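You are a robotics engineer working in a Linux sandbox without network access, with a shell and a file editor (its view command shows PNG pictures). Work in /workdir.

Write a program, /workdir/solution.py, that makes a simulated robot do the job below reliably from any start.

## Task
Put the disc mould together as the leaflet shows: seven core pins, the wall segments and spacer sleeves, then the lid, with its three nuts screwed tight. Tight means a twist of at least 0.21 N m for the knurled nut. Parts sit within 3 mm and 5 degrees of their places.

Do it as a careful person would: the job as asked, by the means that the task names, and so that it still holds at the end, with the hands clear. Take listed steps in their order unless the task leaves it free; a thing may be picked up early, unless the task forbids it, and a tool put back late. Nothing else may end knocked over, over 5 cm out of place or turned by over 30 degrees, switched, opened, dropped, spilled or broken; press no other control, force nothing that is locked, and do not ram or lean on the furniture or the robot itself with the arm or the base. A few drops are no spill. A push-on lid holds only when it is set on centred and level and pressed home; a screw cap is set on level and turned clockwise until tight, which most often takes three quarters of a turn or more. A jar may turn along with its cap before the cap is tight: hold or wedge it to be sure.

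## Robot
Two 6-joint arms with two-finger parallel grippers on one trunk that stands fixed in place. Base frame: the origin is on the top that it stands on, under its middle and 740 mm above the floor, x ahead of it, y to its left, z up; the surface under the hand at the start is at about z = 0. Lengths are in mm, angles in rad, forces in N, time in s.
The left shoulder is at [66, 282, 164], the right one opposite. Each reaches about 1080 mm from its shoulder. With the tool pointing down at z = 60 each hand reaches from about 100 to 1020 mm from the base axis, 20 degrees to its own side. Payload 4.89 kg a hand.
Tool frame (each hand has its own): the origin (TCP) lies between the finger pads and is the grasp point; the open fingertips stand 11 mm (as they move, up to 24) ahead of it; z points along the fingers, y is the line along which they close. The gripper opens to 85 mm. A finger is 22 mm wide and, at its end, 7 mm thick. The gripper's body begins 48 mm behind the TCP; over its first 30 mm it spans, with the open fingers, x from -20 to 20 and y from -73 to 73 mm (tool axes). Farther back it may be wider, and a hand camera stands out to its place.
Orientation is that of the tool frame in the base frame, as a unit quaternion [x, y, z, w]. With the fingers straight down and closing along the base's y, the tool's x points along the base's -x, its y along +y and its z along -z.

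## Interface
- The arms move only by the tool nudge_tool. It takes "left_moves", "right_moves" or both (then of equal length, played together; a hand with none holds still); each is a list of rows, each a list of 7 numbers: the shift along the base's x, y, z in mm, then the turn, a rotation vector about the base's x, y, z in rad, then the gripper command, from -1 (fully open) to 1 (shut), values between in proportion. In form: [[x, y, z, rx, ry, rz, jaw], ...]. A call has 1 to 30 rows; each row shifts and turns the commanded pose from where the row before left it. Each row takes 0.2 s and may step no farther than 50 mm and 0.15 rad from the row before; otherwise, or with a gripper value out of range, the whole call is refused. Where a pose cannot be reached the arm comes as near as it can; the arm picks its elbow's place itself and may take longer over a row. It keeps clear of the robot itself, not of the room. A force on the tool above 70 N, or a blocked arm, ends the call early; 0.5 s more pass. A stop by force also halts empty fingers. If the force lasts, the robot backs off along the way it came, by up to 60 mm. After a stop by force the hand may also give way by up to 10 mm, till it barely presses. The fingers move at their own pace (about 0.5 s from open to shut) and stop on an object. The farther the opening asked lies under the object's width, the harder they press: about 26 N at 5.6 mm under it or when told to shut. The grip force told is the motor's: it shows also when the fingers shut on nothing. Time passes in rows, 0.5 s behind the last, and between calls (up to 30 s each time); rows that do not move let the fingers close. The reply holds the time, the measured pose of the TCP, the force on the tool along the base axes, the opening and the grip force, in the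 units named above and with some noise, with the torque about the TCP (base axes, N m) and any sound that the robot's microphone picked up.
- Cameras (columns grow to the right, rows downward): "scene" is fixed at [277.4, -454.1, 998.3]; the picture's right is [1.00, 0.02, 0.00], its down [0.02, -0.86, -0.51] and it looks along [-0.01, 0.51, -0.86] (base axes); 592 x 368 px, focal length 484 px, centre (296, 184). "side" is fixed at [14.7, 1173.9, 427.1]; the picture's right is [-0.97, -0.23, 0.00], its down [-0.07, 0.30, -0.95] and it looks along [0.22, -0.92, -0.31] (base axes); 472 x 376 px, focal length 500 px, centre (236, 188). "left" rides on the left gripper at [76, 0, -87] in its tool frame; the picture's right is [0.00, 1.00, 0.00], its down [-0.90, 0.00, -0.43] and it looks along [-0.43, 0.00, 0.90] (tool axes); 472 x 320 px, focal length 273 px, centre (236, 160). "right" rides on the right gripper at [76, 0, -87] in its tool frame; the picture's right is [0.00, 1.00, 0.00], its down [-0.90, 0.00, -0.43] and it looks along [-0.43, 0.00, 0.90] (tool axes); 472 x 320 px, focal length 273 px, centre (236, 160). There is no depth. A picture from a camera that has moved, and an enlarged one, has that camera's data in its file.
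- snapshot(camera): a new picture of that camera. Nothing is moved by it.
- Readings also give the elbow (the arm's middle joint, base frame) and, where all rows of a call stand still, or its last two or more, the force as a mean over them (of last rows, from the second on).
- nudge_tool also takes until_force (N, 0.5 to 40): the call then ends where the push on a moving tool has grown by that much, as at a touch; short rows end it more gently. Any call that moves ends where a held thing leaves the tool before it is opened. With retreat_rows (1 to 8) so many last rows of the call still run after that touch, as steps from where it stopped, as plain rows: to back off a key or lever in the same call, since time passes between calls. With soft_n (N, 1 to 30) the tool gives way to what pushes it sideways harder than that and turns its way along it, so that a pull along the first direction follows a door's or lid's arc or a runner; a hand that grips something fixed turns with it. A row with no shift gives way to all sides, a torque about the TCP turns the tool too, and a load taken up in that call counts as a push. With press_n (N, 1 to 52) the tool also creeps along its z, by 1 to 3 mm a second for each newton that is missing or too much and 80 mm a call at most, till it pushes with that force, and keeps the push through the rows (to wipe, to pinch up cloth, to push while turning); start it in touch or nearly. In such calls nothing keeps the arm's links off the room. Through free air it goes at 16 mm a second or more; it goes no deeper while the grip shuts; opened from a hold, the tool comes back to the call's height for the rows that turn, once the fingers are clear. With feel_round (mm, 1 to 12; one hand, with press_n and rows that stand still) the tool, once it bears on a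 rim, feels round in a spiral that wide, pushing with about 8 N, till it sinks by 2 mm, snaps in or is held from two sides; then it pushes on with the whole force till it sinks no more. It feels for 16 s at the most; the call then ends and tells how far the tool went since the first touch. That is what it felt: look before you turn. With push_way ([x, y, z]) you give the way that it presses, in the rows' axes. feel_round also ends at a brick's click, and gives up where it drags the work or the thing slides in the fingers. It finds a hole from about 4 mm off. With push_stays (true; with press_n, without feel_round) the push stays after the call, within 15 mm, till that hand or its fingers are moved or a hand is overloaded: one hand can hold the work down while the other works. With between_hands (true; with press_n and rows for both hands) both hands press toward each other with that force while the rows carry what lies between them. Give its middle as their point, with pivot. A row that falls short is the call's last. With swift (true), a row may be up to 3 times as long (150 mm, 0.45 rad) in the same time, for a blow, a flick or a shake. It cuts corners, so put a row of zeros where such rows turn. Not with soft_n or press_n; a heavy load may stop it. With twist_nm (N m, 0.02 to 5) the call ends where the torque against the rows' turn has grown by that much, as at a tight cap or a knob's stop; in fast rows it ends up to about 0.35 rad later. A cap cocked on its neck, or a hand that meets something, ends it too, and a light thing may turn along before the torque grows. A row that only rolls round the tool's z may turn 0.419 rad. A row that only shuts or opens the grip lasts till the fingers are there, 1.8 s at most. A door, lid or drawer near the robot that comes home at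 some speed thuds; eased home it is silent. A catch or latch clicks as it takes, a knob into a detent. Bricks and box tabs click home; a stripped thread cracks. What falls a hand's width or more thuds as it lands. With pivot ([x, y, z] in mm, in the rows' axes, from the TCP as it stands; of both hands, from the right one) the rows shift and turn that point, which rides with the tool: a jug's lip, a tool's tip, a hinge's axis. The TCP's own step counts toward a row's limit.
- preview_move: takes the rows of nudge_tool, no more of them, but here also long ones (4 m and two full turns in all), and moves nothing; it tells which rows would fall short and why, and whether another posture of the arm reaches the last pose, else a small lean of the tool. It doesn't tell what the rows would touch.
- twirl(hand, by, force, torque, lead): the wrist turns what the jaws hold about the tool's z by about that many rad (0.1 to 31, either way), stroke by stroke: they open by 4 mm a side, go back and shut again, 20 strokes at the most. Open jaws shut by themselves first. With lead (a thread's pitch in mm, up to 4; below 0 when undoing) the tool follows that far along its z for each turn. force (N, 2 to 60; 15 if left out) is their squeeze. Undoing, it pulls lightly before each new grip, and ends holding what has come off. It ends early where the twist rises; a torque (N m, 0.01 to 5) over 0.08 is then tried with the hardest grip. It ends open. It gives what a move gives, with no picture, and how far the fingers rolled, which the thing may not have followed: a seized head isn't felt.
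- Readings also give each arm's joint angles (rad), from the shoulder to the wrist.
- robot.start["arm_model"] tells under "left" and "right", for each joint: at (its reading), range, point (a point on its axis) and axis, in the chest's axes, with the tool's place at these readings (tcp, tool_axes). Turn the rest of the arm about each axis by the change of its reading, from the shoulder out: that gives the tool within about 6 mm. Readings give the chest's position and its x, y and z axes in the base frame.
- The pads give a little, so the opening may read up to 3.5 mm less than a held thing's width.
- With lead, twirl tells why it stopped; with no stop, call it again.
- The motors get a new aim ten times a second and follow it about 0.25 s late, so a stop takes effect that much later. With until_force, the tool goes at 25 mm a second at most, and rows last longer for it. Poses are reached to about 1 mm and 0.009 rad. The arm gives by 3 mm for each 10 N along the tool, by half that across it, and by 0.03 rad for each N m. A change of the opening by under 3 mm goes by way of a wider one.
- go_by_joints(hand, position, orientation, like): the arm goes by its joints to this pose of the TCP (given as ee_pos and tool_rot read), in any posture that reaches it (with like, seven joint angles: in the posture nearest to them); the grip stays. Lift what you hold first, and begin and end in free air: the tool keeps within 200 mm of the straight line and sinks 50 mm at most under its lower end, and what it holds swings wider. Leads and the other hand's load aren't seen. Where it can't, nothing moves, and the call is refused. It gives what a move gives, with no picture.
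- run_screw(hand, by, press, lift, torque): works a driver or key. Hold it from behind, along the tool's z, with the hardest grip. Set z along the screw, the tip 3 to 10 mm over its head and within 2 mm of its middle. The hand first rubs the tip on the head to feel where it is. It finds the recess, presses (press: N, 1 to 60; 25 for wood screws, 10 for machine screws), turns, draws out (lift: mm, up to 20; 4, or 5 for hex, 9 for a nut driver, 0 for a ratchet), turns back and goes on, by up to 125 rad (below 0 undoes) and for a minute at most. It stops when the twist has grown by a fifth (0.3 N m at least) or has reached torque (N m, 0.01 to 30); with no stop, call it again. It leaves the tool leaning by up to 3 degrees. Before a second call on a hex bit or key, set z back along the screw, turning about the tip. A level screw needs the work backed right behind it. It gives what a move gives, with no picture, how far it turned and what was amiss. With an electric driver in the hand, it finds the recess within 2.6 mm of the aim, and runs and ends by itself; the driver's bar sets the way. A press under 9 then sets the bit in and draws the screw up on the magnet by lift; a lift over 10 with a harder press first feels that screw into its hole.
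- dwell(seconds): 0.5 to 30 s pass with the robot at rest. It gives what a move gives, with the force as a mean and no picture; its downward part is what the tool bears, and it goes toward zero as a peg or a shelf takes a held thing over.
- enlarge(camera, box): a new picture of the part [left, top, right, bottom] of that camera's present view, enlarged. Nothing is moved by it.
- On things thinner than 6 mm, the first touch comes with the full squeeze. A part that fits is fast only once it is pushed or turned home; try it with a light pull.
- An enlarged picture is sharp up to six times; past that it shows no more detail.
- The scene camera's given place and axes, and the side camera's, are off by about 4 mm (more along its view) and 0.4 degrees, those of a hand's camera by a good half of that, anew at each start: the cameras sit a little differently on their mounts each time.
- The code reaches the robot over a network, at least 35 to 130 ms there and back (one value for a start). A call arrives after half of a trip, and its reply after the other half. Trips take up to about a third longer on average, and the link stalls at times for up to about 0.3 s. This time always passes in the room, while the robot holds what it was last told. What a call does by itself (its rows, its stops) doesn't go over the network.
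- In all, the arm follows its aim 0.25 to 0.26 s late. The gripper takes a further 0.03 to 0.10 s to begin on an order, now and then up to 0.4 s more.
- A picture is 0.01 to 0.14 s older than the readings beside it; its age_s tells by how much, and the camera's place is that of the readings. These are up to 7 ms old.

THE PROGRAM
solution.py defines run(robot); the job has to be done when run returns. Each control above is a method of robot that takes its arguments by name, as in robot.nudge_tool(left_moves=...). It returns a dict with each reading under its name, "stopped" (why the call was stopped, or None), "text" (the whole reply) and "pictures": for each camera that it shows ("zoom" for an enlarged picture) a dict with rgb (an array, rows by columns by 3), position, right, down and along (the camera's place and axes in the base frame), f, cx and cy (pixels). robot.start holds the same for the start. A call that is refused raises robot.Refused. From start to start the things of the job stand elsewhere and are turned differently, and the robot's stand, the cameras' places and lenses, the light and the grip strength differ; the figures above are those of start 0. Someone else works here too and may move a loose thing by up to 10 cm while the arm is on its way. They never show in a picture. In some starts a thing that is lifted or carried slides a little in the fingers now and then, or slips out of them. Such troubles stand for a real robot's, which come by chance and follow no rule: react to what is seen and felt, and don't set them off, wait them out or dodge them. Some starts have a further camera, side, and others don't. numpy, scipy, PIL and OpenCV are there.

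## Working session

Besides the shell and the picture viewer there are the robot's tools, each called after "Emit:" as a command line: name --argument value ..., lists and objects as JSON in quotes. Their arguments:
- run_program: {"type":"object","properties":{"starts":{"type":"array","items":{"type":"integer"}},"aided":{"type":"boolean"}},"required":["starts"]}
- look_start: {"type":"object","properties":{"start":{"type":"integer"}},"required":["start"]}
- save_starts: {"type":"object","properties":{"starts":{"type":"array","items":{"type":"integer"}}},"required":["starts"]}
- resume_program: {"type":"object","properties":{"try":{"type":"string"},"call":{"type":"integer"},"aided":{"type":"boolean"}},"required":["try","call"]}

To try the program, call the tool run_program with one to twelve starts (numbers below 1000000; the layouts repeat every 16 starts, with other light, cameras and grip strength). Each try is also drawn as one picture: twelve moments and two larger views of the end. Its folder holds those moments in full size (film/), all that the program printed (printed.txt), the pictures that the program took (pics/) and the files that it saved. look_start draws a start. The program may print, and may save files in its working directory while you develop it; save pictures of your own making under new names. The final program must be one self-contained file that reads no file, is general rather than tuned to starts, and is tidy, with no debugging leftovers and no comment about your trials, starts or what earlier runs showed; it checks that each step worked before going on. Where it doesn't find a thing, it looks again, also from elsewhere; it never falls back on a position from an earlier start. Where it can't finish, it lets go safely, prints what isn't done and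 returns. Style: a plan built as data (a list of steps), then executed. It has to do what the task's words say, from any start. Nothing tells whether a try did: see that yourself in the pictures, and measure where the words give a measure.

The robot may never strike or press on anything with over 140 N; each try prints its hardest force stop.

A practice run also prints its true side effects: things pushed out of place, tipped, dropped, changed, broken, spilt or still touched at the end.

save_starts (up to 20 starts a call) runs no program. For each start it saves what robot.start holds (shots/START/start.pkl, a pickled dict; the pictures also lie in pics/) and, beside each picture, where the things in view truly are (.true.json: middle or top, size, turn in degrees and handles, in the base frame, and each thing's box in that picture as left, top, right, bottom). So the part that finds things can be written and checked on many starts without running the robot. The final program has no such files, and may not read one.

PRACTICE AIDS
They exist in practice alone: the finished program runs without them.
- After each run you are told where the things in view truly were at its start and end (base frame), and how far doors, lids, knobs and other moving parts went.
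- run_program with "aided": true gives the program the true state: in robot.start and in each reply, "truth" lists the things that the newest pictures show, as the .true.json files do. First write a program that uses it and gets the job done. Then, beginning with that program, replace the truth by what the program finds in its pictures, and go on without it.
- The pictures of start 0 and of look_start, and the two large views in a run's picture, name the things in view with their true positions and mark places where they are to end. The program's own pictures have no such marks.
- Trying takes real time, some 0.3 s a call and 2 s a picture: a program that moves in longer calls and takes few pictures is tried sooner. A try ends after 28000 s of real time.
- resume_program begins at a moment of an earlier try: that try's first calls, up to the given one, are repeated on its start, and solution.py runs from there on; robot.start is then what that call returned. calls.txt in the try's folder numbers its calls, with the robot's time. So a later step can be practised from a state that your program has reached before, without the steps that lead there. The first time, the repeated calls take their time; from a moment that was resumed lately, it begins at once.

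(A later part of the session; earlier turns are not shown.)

```bash
cd /workdir; ls; wc -l src/*
```

```text
__pycache__
dev
old
pics
runs
shots
solution.py
src
start0
  178 src/00_head.py
  116 src/10_kin.py
  147 src/20_room.py
  155 src/25_view.py
  228 src/30_arm.py
  147 src/40_find.py
  208 src/50_fit.py
  145 src/55_hunt.py
  177 src/60_grasp.py
  424 src/70_job.py
 1925 total
```

```bash
cd /workdir; cat src/00_head.py src/10_kin.py src/20_room.py
```

```text
"""Assemble the disc mould: core pins, wall segments, spacer sleeves, lid, knurled nuts.

Lengths are in mm and angles in rad; a pose is a 4 x 4 matrix in the base frame.
A part's own frame has its origin in the middle of its foot and z along its axis;
for a wall segment the origin is the centre of its arc and x points to its middle.
"""
from contextlib import suppress
from dataclasses import dataclass, field, replace
from functools import cached_property, lru_cache
from itertools import chain, islice, product

import cv2
import numpy as np
from scipy import fft, ndimage
from scipy.optimize import least_squares
from scipy.spatial.transform import Rotation

DEG = np.pi / 180
UP = np.array([0.0, 0.0, 1.0])

# The mould's base, in a frame whose x points from its middle to a stud.
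PLATE_R, PLATE_TOP = 130.0, 14.0
DISC_R, DISC_TOP = 74.2, 26.3
RING_R, RING_TOP = (91.0, 97.0), 22.0
HOLE_PITCH, HOLE_R, HOLE_FLOOR = 38.0, 6.8, 4.0
HOLE_ANGLES = np.arange(30, 390, 60) * DEG
STUD_PITCH, STUD_R, STUD_TOP = 113.0, 4.0, 74.0
STUD_ANGLES = np.array([0, 120, 240]) * DEG
BOLT_PITCH, BOLT_TOP = 115.0, 19.0

# The parts.
PIN_R, PIN_LENGTH, PIN_FLAT_R, PIN_TAPER = 5.9, 54.0, 3.9, 3.0
WALL_R, WALL_HEIGHT, WALL_HALF_ARC = (76.0, 90.0), 36.0, 59.3 * DEG
SLEEVE_R, SLEEVE_HEIGHT, SLEEVE_BORE_R = 9.8, 36.0, 5.4
LID_R, LID_THICK, EAR_R, EAR_HOLE_R, LID_HOLE_R = 89.7, 6.0, 13.5, 5.1, 6.8
KNOB_R, KNOB_TOP = 18.5, 38.0
NUT_R, NUT_HEIGHT, NUT_BORE_R, NUT_LEAD = 15.3, 16.0, 4.6, 1.25
NUT_COLLAR_R, NUT_COLLAR_HEIGHT = 9.0, 6.0
GRIP_WIDTH = {"pin": 12.0, "segment": 15.0, "sleeve": 20.0, "lid": 37.3, "nut": 30.2}
SMALL_PARTS = ("pin", "sleeve", "nut")
LID_SEAT = PLATE_TOP + WALL_HEIGHT
NUT_SEAT = LID_SEAT + LID_THICK
NUT_ON_THREAD = 64.5

# The pin rack and the leaflet's stand.
RACK_HALF, RACK_TOP, RACK_PITCH, RACK_FLOOR = (135.0, 19.5), 20.0, 38.0, 5.0
RACK_TABS = (157.0, 11.0)
LEAFLET_HALF_WIDTH, LEAFLET_DEPTH, LEAFLET_TOP = 211.0, 193.0, 265.0


class Trouble(Exception):
    """Something did not go as planned; the step may be tried again."""


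class NoWay(Trouble):
    """The arm cannot get there; nothing has moved."""


class Lost(Trouble):
    """A part is not where it should be."""

    def __init__(self, part, how):
        super().__init__(f"a {part.kind} {how}")
        self.part = part


class Gone(Trouble):
    """A part is nowhere on the bench; another try is of no use."""


# ---------------------------------------------------------------- geometry

def pose(position=(0, 0, 0), rotation=np.eye(3)):
    T = np.eye(4)
    T[:3, :3], T[:3, 3] = rotation, position
    return T


def turn(vector):
    return Rotation.from_rotvec(vector).as_matrix()


def flat_pose(x, y, z=0.0, yaw=0.0):
    return pose((x, y, z), turn(UP * yaw))


def shifted(T, offset):
    return pose(T[:3, 3] + offset, T[:3, :3])


def inverse(T):
    return pose(-T[:3, :3].T @ T[:3, 3], T[:3, :3].T)


def apply(T, points):
    return np.asarray(points, float) @ T[:3, :3].T + T[:3, 3]


def apply_to_spheres(T, spheres):
    return np.c_[apply(T, spheres[:, :3]), spheres[:, 3]]


def spheres_at(points, radius):
    return np.c_[points, np.full(len(points), radius)]


def between(A, B, share):
    return pose(A[:3, 3] + share * (B[:3, 3] - A[:3, 3]), turn(share * turn_between(A, B)) @ A[:3, :3])


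def turn_between(A, B):
    """The rotation vector, in base axes, that takes pose A's axes to pose B's."""
    return Rotation.from_matrix(B[:3, :3] @ A[:3, :3].T).as_rotvec()


def yaw_of(T):
    return np.arctan2(T[1, 0], T[0, 0])


def tilt_of(T):
    return np.arccos(np.clip(T[2, 2], -1, 1))


def heading_of(T):
    """The direction in which a pose's z leans."""
    return np.arctan2(T[1, 2], T[0, 2])


def wrap(angle, period=2 * np.pi):
    return (angle + period / 2) % period - period / 2


def polar(radius, angle, z=0.0):
    angle = np.asarray(angle, float)
    return np.stack(np.broadcast_arrays(radius * np.cos(angle), radius * np.sin(angle), z), -1)


def around(count):
    return np.arange(count) * 2 * np.pi / count


def length(vectors):
    return np.linalg.norm(vectors, axis=-1)


def unit(vectors):
    return vectors / np.maximum(length(vectors), 1e-9)[..., None]


def grid(xs, ys, zs):
    return np.stack(np.meshgrid(xs, ys, zs, indexing="ij"), -1).reshape(-1, 3)


def tool_down(yaw=0.0, lean=0.0):
    """Tool axes with the fingers down; a positive lean points them away from the camera."""
    return turn(UP * yaw) @ turn((0, -lean, 0)) @ np.diag([-1.0, 1.0, -1.0])


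def from_outside(*gaps):
    """Signed distance to a solid, from the signed distances to its mutually square faces."""
    gaps = np.stack(np.broadcast_arrays(*gaps), -1)
    return length(np.maximum(gaps, 0)) + np.minimum(gaps.max(-1), 0)


def to_cylinder(p, radius, foot, top, centre=(0.0, 0.0)):
    across = np.hypot(p[..., 0] - centre[0], p[..., 1] - centre[1])
    return from_outside(across - radius, np.maximum(foot - p[..., 2], p[..., 2] - top))


def to_box(p, low, high):
    return from_outside(*(np.maximum(low[i] - p[..., i], p[..., i] - high[i]) for i in range(3)))


def to_capsule(p, start, end, radius):
    axis = end - start
    share = np.clip((p - start) @ axis / max(axis @ axis, 1e-9), 0, 1)
    return length(p - start - share[..., None] * axis) - radius


# ---------------------------------------------------------------- the robot's shape

UPPER_ARM, FOREARM, WRIST_LINK, WRIST_TO_TCP = 425.0, 392.0, 100.0, 242.0
SHOULDER_OFFSET, ELBOW_OFFSET, WRIST_OFFSET = 138.0, 7.0, 134.0
FULL_OPENING = 85.0
BEARING_LIMIT, ROLL_LIMIT = 166 * DEG, 170 * DEG
CAMERA_MOUNT = pose((75.55, 0, -87.6), np.array([[0, -0.9022, -0.4313], [1, 0, 0], [0, -0.4313, 0.9022]]))
HAND_CAPSULES = [((0, 0, -170), (0, 0, -80), 50.0), ((0, -45, -45), (0, 45, -45), 35.0),
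                 ((0, -42, 0), (0, 42, 0), 20.0), ((0, 0, -110), (81, 0, -98), 30.0)]
TRUNK = [(np.array([0.0, 0.0, 0.0]), np.array([0.0, 0.0, 30.0]), 48.0),
         (np.array([25.0, 0.0, 90.0]), np.array([-100.0, 0.0, 90.0]), 38.0),
         (np.array([-10.0, 0.0, 100.0]), np.array([-150.0, 0.0, 850.0]), 25.0)]


def finger_reach(opening):
    """How far the fingertips stand ahead of the TCP."""
    return 24 - 57 + np.sqrt(57 ** 2 - (opening / 2 - 6) ** 2)


@lru_cache(maxsize=None)
def hand_spheres(opening):
    """Gripper and camera as spheres in the tool frame: rows of x, y, z, radius."""
    half, tip = opening / 2, finger_reach(opening)
    groups = []
    for side in (-1, 1):
        groups += [(grid([-9, 0, 9], side * (half + np.array([2, 5])), tip - np.array([2, 9, 16, 26, 36])), 2),
                   (grid([-7, 7], [side * (half + 9)], [tip - 22, tip - 30]), 5),
                   (grid([-7, 7], [side * (half + 14)], [tip - 40]), 7),
                   (grid([-9, 9], [side * (half + 20)], [tip - 54]), 11),
                   (grid([-8, 8], [side * (37 + half * 0.55)], [-68, -85]), 13)]
    groups += [(grid([0], [-18, 18], [-68]), 20),
               (grid([0], [0], [-105, -135, -165]), 44),
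               (grid([-38], [-9, 9], [-95, -116]), 17),
               (grid([55], [0], [-112]), 18),
               (grid([81], [-9, 9], [-98]), 22)]
    return np.vstack([spheres_at(points, radius) for points, radius in groups])


class Kinematics:
    """Closed-form model of one arm in its elbow-up posture.

    A stance is (bearing of the arm's plane, radius of the wrist in it, height of the TCP,
    pitch, sideways lean, roll). Straight lines between stances keep within the joints' ranges.
    """

    def __init__(self, foot, shoulder_height):
        self.foot = np.array([foot[0], foot[1], 0.0])
        self.hub = self.foot + UP * shoulder_height
        self.side = -np.sign(foot[1])

    def stance(self, T):
        axis = T[:3, 2]
        wrist = T[:3, 3] - WRIST_TO_TCP * axis - self.foot
        radius = np.sqrt(max(wrist[0] ** 2 + wrist[1] ** 2 - WRIST_OFFSET ** 2, 0.0))
        bearing = wrap(np.arctan2(wrist[1], wrist[0]) - np.arctan2(self.side * WRIST_OFFSET, radius))
        outward, sideways = polar(1, [bearing, bearing + np.pi / 2])
        pitch = np.arctan2(axis @ outward, -axis[2])
        lean = np.arcsin(np.clip(axis @ sideways, -1, 1))
        back = -np.cos(pitch) * outward - np.sin(pitch) * UP
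        roll = np.arctan2(np.cross(axis, back) @ T[:3, 0], back @ T[:3, 0])
        return np.array([bearing, radius, T[2, 3], pitch, lean, roll])

    def tool(self, stance):
        bearing, radius, height, pitch, lean, roll = stance
        outward, sideways = polar(1, [bearing, bearing + np.pi / 2])
        back = -np.cos(pitch) * outward - np.sin(pitch) * UP
        axis = np.cos(lean) * (np.sin(pitch) * outward - np.cos(pitch) * UP) + np.sin(lean) * sideways
        x = np.cos(roll) * back + np.sin(roll) * np.cross(axis, back)
        position = self.foot + radius * outward + self.side * WRIST_OFFSET * sideways + WRIST_TO_TCP * axis
        position[2] = height
        return pose(position, np.array([x, np.cross(axis, x), axis]).T)

    def links(self, T, strict=True):
        """Capsules from the foot to the flange; if strict, None where the joints cannot take the pose."""
        bearing, radius, _, pitch, _, roll = self.stance(T)
        outward, sideways = polar(1, [bearing, bearing + np.pi / 2])
        sideways = sideways * self.side
        wrist = T[:3, 3] - WRIST_TO_TCP * T[:3, 2]
        knuckle = wrist - WRIST_LINK * (np.cos(pitch) * outward + np.sin(pitch) * UP)
        out, rise = (knuckle - self.hub) @ outward, knuckle[2] - self.hub[2]
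        span = np.hypot(out, rise)
        bend = (UPPER_ARM ** 2 + span ** 2 - FOREARM ** 2) / (2 * UPPER_ARM * span)
        slope = np.arctan2(rise, out) + np.arccos(np.clip(bend, -1, 1))
        if strict and not (abs(bearing) < BEARING_LIMIT and abs(roll) < ROLL_LIMIT and radius > 60
                           and 130 < span < UPPER_ARM + FOREARM - 8 and -15 * DEG < slope < 178 * DEG):
            return None
        shoulder = self.hub + SHOULDER_OFFSET * sideways
        elbow = self.hub + UPPER_ARM * (np.cos(slope) * outward + np.sin(slope) * UP)
        forearm_end = knuckle - (WRIST_OFFSET - ELBOW_OFFSET) * sideways
        return [(self.foot, self.foot + 10 * UP, 76.0),
                (self.foot, self.hub + 15 * UP, 62.0),
                (self.hub, shoulder + 15 * sideways, 62.0),
                (shoulder, elbow + SHOULDER_OFFSET * sideways, 56.0),
                (elbow + (SHOULDER_OFFSET + 15) * sideways, elbow, 62.0),
                (elbow + ELBOW_OFFSET * sideways, forearm_end, 42.0),
                (forearm_end - 15 * sideways, knuckle, 44.0),
                (knuckle - 0.15 * (wrist - knuckle), wrist, 44.0),
                (wrist - 15 * T[:3, 2], wrist + 70 * T[:3, 2], 44.0)]


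def capsule_spheres(capsules, count=5):
    return np.vstack([spheres_at(np.linspace(a, b, count), radius) for a, b, radius in capsules])


def to_capsules(p, capsules):
    return np.min([to_capsule(p, *capsule) for capsule in capsules], axis=0)


def own_clearance(links, held):
    """The least gap between the outer end of an arm (spheres `held`) and its own inner links."""
    wrist = capsule_spheres(links[6:], 3)
    outer = np.vstack([held, wrist])
    return min((to_capsules(outer[:, :3], links[:4]) - outer[:, 3]).min(),
               (to_capsule(held[:, :3], *links[5]) - held[:, 3]).min())



# ---------------------------------------------------------------- the things on the bench

def to_pin(p):
    return to_cylinder(p, PIN_R, 0, PIN_LENGTH)


def to_sleeve(p):
    return to_cylinder(p, SLEEVE_R, 0, SLEEVE_HEIGHT)


def to_nut(p):
    return np.minimum(to_cylinder(p, NUT_R, NUT_COLLAR_HEIGHT, NUT_HEIGHT), to_cylinder(p, NUT_COLLAR_R, 0, NUT_HEIGHT))


def to_segment(p):
    radius, angle = np.hypot(p[..., 0], p[..., 1]), np.abs(np.arctan2(p[..., 1], p[..., 0]))
    return from_outside(np.maximum(WALL_R[0] - radius, radius - WALL_R[1]),
                        np.maximum(-p[..., 2], p[..., 2] - WALL_HEIGHT),
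                        radius * np.sin(np.clip(angle - WALL_HALF_ARC, -np.pi / 2, np.pi / 2)))


def to_lid(p):
    ears = [to_cylinder(p, EAR_R, 0, LID_THICK, polar(radius, angle))
            for angle in STUD_ANGLES for radius in (STUD_PITCH - EAR_R, STUD_PITCH)]
    return np.min(ears + [to_cylinder(p, LID_R, 0, LID_THICK), to_cylinder(p, KNOB_R, 0, KNOB_TOP)], axis=0)


def to_mould(p):
    studs = [to_cylinder(p, STUD_R, 0, STUD_TOP, polar(STUD_PITCH, angle)) for angle in STUD_ANGLES]
    bolts = [to_cylinder(p, 9, 0, BOLT_TOP, polar(BOLT_PITCH, angle + 60 * DEG)) for angle in STUD_ANGLES]
    ring = np.maximum(to_cylinder(p, RING_R[1], 0, RING_TOP), RING_R[0] - np.hypot(p[..., 0], p[..., 1]))
    return np.min([*studs, *bolts, ring, to_cylinder(p, PLATE_R, 0, PLATE_TOP), to_cylinder(p, DISC_R, 0, DISC_TOP)], axis=0)


def to_rack_tabs(p):
    return to_box(np.abs(p), (RACK_HALF[0], -RACK_TABS[1], 0), (*RACK_TABS, 10))


def to_rack(p):
    return np.minimum(to_rack_tabs(p), to_box(p, (-RACK_HALF[0], -RACK_HALF[1], 0), (*RACK_HALF, RACK_TOP)))


def to_leaflet(p):
    """The leaning board and all under it; the origin is the middle of its front edge, x points back."""
    slope = p @ unit(np.array([-LEAFLET_TOP, 0, LEAFLET_DEPTH])) - 6
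    return np.maximum(slope, to_box(p, (-6, -LEAFLET_HALF_WIDTH, 0), (LEAFLET_DEPTH, LEAFLET_HALF_WIDTH, LEAFLET_TOP)))


def to_unseen(p):
    """Stands for whatever may be on the bench until it has been looked at."""
    return p[..., 2] - LEAFLET_TOP


# For each kind: the signed distance to it, and how far it extends from its origin.
SOLIDS = {"pin": (to_pin, 55), "sleeve": (to_sleeve, 38), "nut": (to_nut, 23), "segment": (to_segment, 97),
          "lid": (to_lid, 128), "mould": (to_mould, 140), "rack": (to_rack, 160), "rack tabs": (to_rack_tabs, 160),
          "leaflet": (to_leaflet, 390), "unseen": (to_unseen, np.inf)}

# Spheres that stand for a part while it is carried.
BULK = {"pin": spheres_at(grid([0], [0], np.linspace(6, 48, 5)), PIN_R),
        "sleeve": spheres_at(grid([0], [0], [10, 18, 26]), SLEEVE_R),
        "nut": spheres_at(polar(8, around(6), 8), 8),
        "segment": spheres_at(np.vstack([polar(83, np.linspace(-55, 55, 13) * DEG, z) for z in (7, 29)]), 7),
        "lid": spheres_at(np.vstack([polar(radius, around(count), 4)
                                     for radius, count in ((55, 10), (86, 24), (105, 3), (122, 3))]), 4)}


MIDDLE = {"pin": UP * PIN_LENGTH / 2, "sleeve": UP * SLEEVE_HEIGHT / 2, "nut": UP * NUT_HEIGHT / 2,
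          "segment": polar(np.mean(WALL_R), 0, WALL_HEIGHT / 2), "lid": UP * LID_THICK / 2}


def lying_pose(kind, middle, heading, tilt, spin=0.0):
    """The pose of a part that has its middle at a point and leans toward a heading."""
    return pose(middle, turn(UP * heading) @ turn((0, tilt, 0)) @ turn(UP * spin)) @ pose(-MIDDLE[kind])


def middle_height(kind, tilt):
    """How high a part's middle is when it rests on the bench."""
    return MIDDLE[kind][2] * abs(np.cos(tilt)) + GRIP_WIDTH[kind] / 2 * np.sin(tilt)


def settled(kind, T):
    """A small part's measured pose, made straight and put on the bench where it nearly is.
    Both ends of a pin or sleeve are alike; the lower one counts as its foot."""
    middle, heading, tilt = apply(T, MIDDLE[kind]), heading_of(T), tilt_of(T)
    if kind != "nut" and tilt > np.pi / 2:
        heading, tilt = heading + np.pi, np.pi - tilt
    askew = wrap(tilt, np.pi / 2)
    if abs(askew) < (3 if kind == "pin" and tilt < 1 else 10) * DEG:
        tilt -= askew
    if middle[2] < middle_height(kind, tilt) + 3:
        middle[2] = middle_height(kind, tilt)
    return lying_pose(kind, middle, heading, tilt)


@dataclass(eq=False)
class Thing:
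    kind: str
    pose: np.ndarray
    placed: bool = False
    just_found: bool = False
    bound: bool = False

    @property
    def middle(self):
        return apply(self.pose, MIDDLE.get(self.kind, 5 * UP))

    @property
    def fallen(self):
        return tilt_of(self.pose) > 20 * DEG

    def distance(self, points):
        return SOLIDS[self.kind][0](apply(inverse(self.pose), points))


@dataclass
class Room:
    wall: float
    things: list = field(default_factory=list)
    bench: np.ndarray = None

    def without(self, *things):
        return Room(self.wall, [thing for thing in self.things if thing not in things], self.bench)

    def forget(self, *things):
        self.things[:] = self.without(*things).things

    def all(self, *kinds):
        return [thing for thing in self.things if thing.kind in kinds]

    def loose(self, *kinds):
        return [thing for thing in self.all(*kinds) if not thing.placed]

    def to_things(self, points, horizon=120.0):
        gap = np.full(points.shape[:-1], float(horizon))
        for thing in self.things:
            near = length(points - thing.pose[:3, 3]) < SOLIDS[thing.kind][1] + horizon
            if near.any():
                gap[near] = np.minimum(gap[near], thing.distance(points[near]))
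        return gap

    def gaps(self, spheres, horizon=120.0):
        """The free space around each sphere: to the things, the bench and the wall behind it."""
        points = spheres[..., :3]
        return np.min([self.to_things(points, horizon), points[..., 2], self.wall - points[..., 0]], axis=0) - spheres[..., 3]
```

```bash
cd /workdir; cat src/25_view.py src/30_arm.py
```

```text
# ---------------------------------------------------------------- pictures

FAINT_EDGE = 0.05
BENCH_COLOUR = np.float32([88, 112, 86])
BALL = 1.06 * unit(np.delete(grid(*[(-1.0, 0.0, 1.0)] * 3), 13, axis=0))


def camera_pose(picture):
    axes = np.array([picture["right"], picture["down"], picture["along"]], float).T
    return pose(picture["position"], Rotation.from_matrix(axes).as_matrix())


@dataclass(eq=False)
class View:
    """A picture, its camera's pose, and where the robot stood when it was taken."""
    picture: dict
    camera: np.ndarray
    tool: np.ndarray = None
    opening: float = FULL_OPENING
    robot: list = ()

    @property
    def size(self):
        return np.array(self.picture["rgb"].shape[1::-1])

    @cached_property
    def lens(self):
        f, cx, cy = (self.picture[key] for key in ("f", "cx", "cy"))
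        return np.array([[f, 0, cx - 0.5], [0, f, cy - 0.5], [0, 0, 1]])

    def project(self, points, camera=None):
        """Column and row of points; those behind the camera land far outside the picture."""
        local = apply(inverse(self.camera if camera is None else camera), points)
        return self.lens[:2, 2] + self.lens[0, 0] * local[..., :2] / np.maximum(local[..., 2:], 1e-3)

    def on_level(self, pixels, height):
        """Where the rays through these pixels meet a level plane."""
        offset = (pixels - self.lens[:2, 2]) / self.lens[0, 0]
        rays = np.concatenate([offset, np.ones_like(offset[..., :1])], -1) @ self.camera[:3, :3].T
        return self.camera[:3, 3] + rays * (height - self.camera[2, 3]) / np.minimum(rays[..., 2:], -1e-6)

    def box_around(self, points):
        """A box of the picture's own proportions that holds the points, for enlarging."""
        pixels = np.clip(self.project(points), 0, self.size)
        low, high = pixels.min(0), pixels.max(0)
        extent = np.round(self.size * np.clip(((high - low + 6) / self.size).max(), 1 / 6, 1))
        corner = np.round(np.clip((low + high - extent) / 2, 0, self.size - extent))
        return [int(value) for value in np.r_[corner, corner + extent]]

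    def shows(self, points, margin=2):
        pixels = self.project(points)
        return ((pixels > margin) & (pixels < self.size - 1 - margin)).all(-1)

    def cover(self, mask, spheres):
        """Mark the convex hull of these spheres in a mask."""
        points = (spheres[:, None, :3] + spheres[:, None, 3:] * BALL).reshape(-1, 3)
        points = points[apply(inverse(self.camera), points)[:, 2] > 10]
        if len(points) > 2:
            cv2.fillConvexPoly(mask, cv2.convexHull(np.clip(self.project(points), -3e4, 3e4).astype(np.int32)), 1)

    @cached_property
    def robot_mask(self):
        """The pixels that the robot itself may fill."""
        mask = np.zeros(self.size[::-1], np.uint8)
        hand = hand_spheres(round(self.opening))
        for side in (-1, 1):
            finger = hand[(side * hand[:, 1] > 0) & (hand[:, 2] > -60)]
            for piece in (finger[finger[:, 3] < 6], finger[finger[:, 3] > 2]):
                self.cover(mask, apply_to_spheres(self.tool, piece + (0, 0, 0, 1)))
        for start, end, radius in self.robot:
            self.cover(mask, spheres_at(np.linspace(start, end, 8), radius + 3))
        return mask

    def things_mask(self, things):
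        """The pixels that these things may fill."""
        mask = np.zeros(self.size[::-1], np.uint8)
        for thing in things:
            points, spacing = filling(thing.kind)
            points = apply(thing.pose, points)
            points = points[self.shows(points, 0)]
            if len(points):
                spots = np.zeros_like(mask)
                spots[tuple(np.round(self.project(points)).astype(int).T[::-1])] = 1
                spread = int(spacing * self.picture["f"] / length(points - self.camera[:3, 3]).min()) + 1
                mask |= cv2.dilate(spots, cv2.getStructuringElement(cv2.MORPH_ELLIPSE, (2 * spread + 1,) * 2))
        return mask

    @cached_property
    def gradients(self):
        """The colour gradient at each pixel, as a tensor (xx, xy, yy). Green against grey counts extra,
        since a shiny part mirrors the bench's brightness."""
        shade = np.log(np.float32(self.picture["rgb"]) + 25)
        tint = cv2.GaussianBlur(shade @ np.float32([-1.5, 3, -1.5]), (0, 0), 1.5)
        dy, dx = np.gradient(np.dstack([cv2.GaussianBlur(shade, (0, 0), 0.9), tint]), axis=(0, 1))
        return np.dstack([(dx * dx).sum(-1), (dx * dy).sum(-1), (dy * dy).sum(-1)])

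    @cached_property
    def edges(self):
        """The gradient tensor with all clear edges made equally strong."""
        return self.gradients / (self.gradients[..., :1] + self.gradients[..., 2:] + FAINT_EDGE ** 2)

    @cached_property
    def colours(self):
        """For each colour class, how well each pixel fits it, from 0 to 1."""
        rgb = np.float32(self.picture["rgb"])
        tint = greenness(rgb)
        gain = BENCH_COLOUR / np.maximum(np.median(rgb[tint >= min(0.6 * np.percentile(tint, 95), tint.max())], axis=0), 1)
        rgb *= gain + (gain[1] - gain) * ramp(rgb.min(-1, keepdims=True), 200, 250)
        red, green, blue = np.moveaxis(rgb, -1, 0)
        total, light = rgb.sum(-1) + 30, rgb.max(-1)
        bench = ramp(greenness(rgb), 0.012, 0.04)
        warm = ramp((red - blue) / total, 0.05, 0.1) * ramp((red - green) / total, -0.04, -0.015)
        crimson = ramp((red - 1.5 * green) / total, 0.0, 0.08)
        nearby = np.float32(cv2.medianBlur(np.uint8(np.minimum(light, 255)), 45))
        classes = {"bench": bench * (1 - warm), "warm": warm * (1 - crimson), "red": crimson,
                   "pale": (1 - bench) * (1 - warm) * ramp(light, 75, 110),
                   "dark": ramp(light / (nearby + 1), 0.8, 0.55)}
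        return {**classes, **{"not " + name: 1 - fit for name, fit in classes.items()}}


def surroundings(kind, T, margin=12):
    """Points that enclose a part with a margin."""
    spheres = apply_to_spheres(T, BULK[kind])
    return (spheres[:, None, :3] + (spheres[:, None, 3:] + margin) * BALL).reshape(-1, 3)


def ramp(value, zero, one):
    return np.clip((value - zero) / (one - zero), 0, 1)


@lru_cache(maxsize=None)
def filling(kind):
    """Points that fill the skin of a solid, and their spacing."""
    solid, extent = SOLIDS[kind]
    spacing = max(3.0, extent / 40)
    marks = np.arange(-extent, extent, spacing)
    points = grid(marks, marks, marks[marks >= 0])
    return points[np.abs(solid(points)) < 0.6 * spacing], spacing


def greenness(rgb):
    red, green, blue = np.moveaxis(cv2.GaussianBlur(np.float32(rgb), (0, 0), 0.6), -1, 0)
    return (green - np.maximum(red, blue)) / (red + green + blue + 30)


def find_wall(picture):
    """The wall stands where the green bench top ends."""
    view = View(picture, camera_pose(picture))
    green = greenness(picture["rgb"])
    mask = cv2.erode((green > 0.4 * np.percentile(green, 90)).astype(np.uint8), np.ones((3, 3)))
    _, labels, stats, _ = cv2.connectedComponentsWithStats(mask)
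    bench = labels == 1 + stats[1:, cv2.CC_STAT_AREA].argmax()
    return np.percentile(view.on_level(np.argwhere(bench)[:, ::-1], 0)[:, 0], 99.7)


# ---------------------------------------------------------------- moving an arm

ROW_SHIFT, ROW_TURN, ROWS_A_CALL = 46.0, 0.138, 30
TRAVEL_GAP = 25.0
BODY_GAP = 7.0                                  # more than the fingers need
OWN_GAP, OTHER_GAP, TRUNK_GAP = 18.0, 22.0, 4.0  # nearer than this the robot refuses to go


def row_size(A, B):
    return max(length(B[:3, 3] - A[:3, 3]) / ROW_SHIFT, length(turn_between(A, B)) / ROW_TURN)


def eased(leg, pace=1.0):
    """Poses for the rows along leg(share), as runs that each start and end gently."""
    shares = np.linspace(0, 1, 25)
    poses = [leg(share) for share in shares]
    covered = np.cumsum([0] + [row_size(A, B) + 1e-9 for A, B in zip(poses, poses[1:])])
    marks = np.linspace(0, covered[-1], int(covered[-1] / (23 * pace)) + 2)
    runs = []
    for start, end in zip(marks, marks[1:]):
        steps = np.zeros(0)
        while steps.sum() < end - start:
            rank = np.arange(len(steps) + 1)
            steps = np.minimum(0.15 + 0.25 * np.minimum(rank, rank[::-1]), pace)
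        reached = start + np.cumsum(steps) * (end - start) / steps.sum()
        runs.append([leg(share) for share in np.interp(reached, covered, shares)])
    return runs


class Arm:
    """One arm with its gripper. `aim` mirrors the robot's commanded pose, `pose` is the measured one."""

    def __init__(self, robot, name, room):
        self.robot, self.name, self.room = robot, name, room
        self.kinematics = Kinematics(robot.start["arm_model"][name]["point"][0], robot.start["chest position"][2])
        self.other = None
        self.held, self.in_hand, self.grip_width = None, None, 0.0
        self.opening = FULL_OPENING
        self.camera_fix = np.eye(4)
        self.reading_error = np.eye(4)
        self.read(robot.start)
        self.aim = self.pose

    def read(self, reply):
        self.pose = pose(reply[f"{self.name}_ee_pos"], Rotation.from_quat(reply[f"{self.name}_tool_rot"]).as_matrix())
        self.force = np.array(reply[f"{self.name}_contact_force"])
        self.width = reply[f"{self.name}_width"]

    # ---- what is in the way

    def outline(self, T=None):
        """The whole arm as capsules."""
        T = self.aim if T is None else T
        hand = [(apply(T, a), apply(T, b), radius) for a, b, radius in HAND_CAPSULES]
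        return self.kinematics.links(T, strict=False) + hand

    def robot_gap(self, T, hand, other_at=None):
        """The free space between this arm and the rest of the robot, beyond what the robot insists on."""
        links = self.kinematics.links(T)
        if links is None:
            return -np.inf
        moving = np.vstack([hand, capsule_spheres(links[2:])])
        return min(own_clearance(links, hand) - OWN_GAP,
                   (to_capsules(moving[:, :3], TRUNK) - moving[:, 3]).min() - TRUNK_GAP,
                   (to_capsules(moving[:, :3], self.other.outline(other_at)) - moving[:, 3]).min() - OTHER_GAP)

    def room_gap(self, T, opening, room):
        """The free space between the hand and wrist and the room."""
        links = self.kinematics.links(T)
        if links is None:
            return -np.inf
        spheres = np.vstack([apply_to_spheres(T, hand_spheres(opening)), capsule_spheres(links[5:])])
        return (room.gaps(spheres) - BODY_GAP * (spheres[:, 3] > 12)).min()

    def travel_gap(self, T):
        opening = round(max(self.width, self.opening))
        load = apply_to_spheres(T @ self.in_hand, BULK[self.held.kind]) if self.held else np.zeros((0, 4))
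        hand = np.vstack([apply_to_spheres(T, hand_spheres(opening)), load])
        return min(self.robot_gap(T, hand), self.room_gap(T, opening, self.room), self.room.gaps(load).min(initial=np.inf))

    # ---- finding a way

    def leg(self, a, b):
        return lambda share: self.kinematics.tool(a + share * (b - a))

    def detours(self, start, goal):
        """Lists of stances to pass through, the plain ones first."""
        def moved(stance, radius=np.inf, height=-np.inf):
            return np.r_[stance[0], min(stance[1], radius), max(stance[2], height), stance[3:]]

        yield []
        for radius in (np.inf, 560, 450):
            for height in (110, 135, 160, 200, 260, 330, 400):
                yield [moved(start, height=height), moved(goal, height=height)]
                yield [moved(start, radius, height), moved(goal, radius, height)]
        dice = np.random.default_rng(0)
        for _ in range(150):
            ends = [end + dice.normal(size=6) * (0.15, 70, 0, 0.15, 0.15, 0.3) for end in (start, goal)]
            yield [moved(end, dice.uniform(450, 900), dice.uniform(100, 420)) for end in ends]

    def find_way(self, goal):
        """Legs from the aim to the goal that keep clear; near their ends they may be as close as the ends are."""
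        ends = [(T, self.travel_gap(T) - 2) for T in (self.aim, goal)]
        first, last = self.kinematics.stance(self.aim), self.kinematics.stance(goal)

        def clear(T):
            return self.travel_gap(T) >= min([TRAVEL_GAP] + [gap + 5 * row_size(T, end) for end, gap in ends])

        refusals = 0
        for stances in self.detours(first, last) if ends[1][1] > -5 else ():
            stances = [first, *stances, last]
            legs = [self.leg(a, b) for a, b in zip(stances, stances[1:]) if np.abs(a - b).max() > 1e-6]
            poses = [leg(share) for leg in legs for share in np.linspace(0, 1, int(2.5 * row_size(leg(0), leg(1))) + 3)]
            if all(clear(T) for offset in (4, 0, 2, 6, 1, 3, 5, 7) for T in poses[offset::8]):
                if not poses or self.reaches(poses[::-(len(poses) // 25 + 1)][::-1]):
                    return legs
                refusals += 1
                if refusals > 3:
                    break
        raise NoWay(f"no clear way for the {self.name} arm")

    def rows(self, poses):
        jaw = 1 - 2 * self.opening / FULL_OPENING
        return {f"{self.name}_moves": [[*map(float, np.r_[B[:3, 3] - A[:3, 3], turn_between(A, B)]), jaw]
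                                       for A, B in zip([self.aim, *poses], poses)]}

    def reaches(self, poses):
        """Ask the robot whether it can go through these poses."""
        return "fall short" not in self.robot.preview_move(**self.rows(poses))["text"]

    # ---- moving

    def send(self, poses, **options):
        """Run one call through these poses; True if a touch that was asked for ended it."""
        reply = self.robot.nudge_tool(**self.rows(poses), **options)
        self.read(reply)
        stopped = reply["stopped"] or ""
        self.aim = self.pose if stopped or "press_n" in options else poses[-1]
        touched = "as much as was asked" in stopped or "feel_round" in options
        if self.held and ("left the tool" in stopped or self.width < self.grip_width - 6):
            part, self.held = self.held, None
            part.pose = shifted(part.pose, (self.pose[:3, 3] - part.middle) * (1, 1, 0))
            raise Lost(part, f"slipped out of the {self.name} hand")
        if stopped and not touched and "left the tool" not in stopped:
            raise Trouble(f"the {self.name} arm was stopped: {stopped}")
        return touched

    def follow(self, legs, pace=1.0):
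        poses = []
        for run in (run for leg in legs for run in eased(leg, pace)):
            if len(poses) + len(run) > ROWS_A_CALL:
                self.send(poses)
                poses = []
            poses = poses + run
        if poses:
            self.send(poses)
        if length(self.pose[:3, 3] - self.aim[:3, 3]) > 8 or length(turn_between(self.pose, self.aim)) > 0.06:
            raise Trouble(f"the {self.name} arm fell short")

    def travel(self, goal):
        self.follow(self.find_way(goal))

    def slide(self, goal, pace=0.5):
        """Go in a straight line."""
        start = self.aim
        self.follow([lambda share: between(start, goal, share)], pace)

    def slide_to_first(self, goals, pace=0.5):
        """Go in a straight line to the first of these poses that is free and in reach, if any is."""
        for goal in goals:
            if self.travel_gap(goal) > 0 and self.reaches([between(self.aim, goal, 0.5), goal]):
                self.slide(goal, pace)
                return True
        return False

    @property
    def tool(self):
        """The tool's measured pose, in the terms of the last picture."""
        return inverse(self.reading_error) @ self.pose

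    def corrected(self, T):
        """The aim that should bring the tool to a nearby pose T, given how far it is off its aim now."""
        return self.aim @ inverse(self.tool) @ T

    def creep(self, goal, force, step=5.0):
        """Go slowly in a straight line; True if a touch ended it."""
        count = int(np.clip(np.ceil(length(goal[:3, 3] - self.aim[:3, 3]) / step), 1, ROWS_A_CALL))
        return self.send([between(self.aim, goal, (i + 1) / count) for i in range(count)], until_force=force)

    def feel_in(self, force):
        """Feel round for the opening under the held part, and press the part down into it."""
        self.send([self.aim] * 2, press_n=force, feel_round=5, push_way=[0, 0, -1])

    def twirl(self, **how):
        """Turn what is between the fingers; True if the twist rose to the torque asked for."""
        reply = self.robot.twirl(hand=self.name, **how)
        self.read(reply)
        self.aim, self.opening = self.pose, round(self.width)
        return "torque asked for" in (reply["stopped"] or "")

    def set_opening(self, opening):
        if opening != self.opening:
            self.opening = opening
            self.send([self.aim])

    # ---- looking

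    def view(self, points=None):
        """A picture from the hand's camera, enlarged on the given points if there are any."""
        camera = self.robot.start["pictures"][self.name]
        if points is None:
            picture = self.robot.snapshot(camera=self.name)["pictures"][self.name]
        else:
            whole = View(camera, self.pose @ CAMERA_MOUNT @ self.camera_fix)
            picture = self.robot.enlarge(camera=self.name, box=whole.box_around(points))["pictures"]["zoom"]
        tool = camera_pose(picture) @ inverse(CAMERA_MOUNT)
        self.reading_error = self.pose @ inverse(tool)
        return View(picture, camera_pose(picture) @ self.camera_fix, tool, self.width,
                    self.outline()[:-len(HAND_CAPSULES)] + self.other.outline() + TRUNK)

    def viewpoint(self, target, distance, roll, lean=0.0, off_axis=25 * DEG):
        """A pose from which the camera sees a point, `off_axis` from the fingers' direction."""
        bearing = self.kinematics.stance(pose(target, tool_down()))[0]
        axes = tool_down(bearing - roll, lean)
        ahead = CAMERA_MOUNT[:3, 3] + distance * np.array([-np.sin(off_axis), 0, np.cos(off_axis)])
        return pose(target - axes @ ahead, axes)
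```

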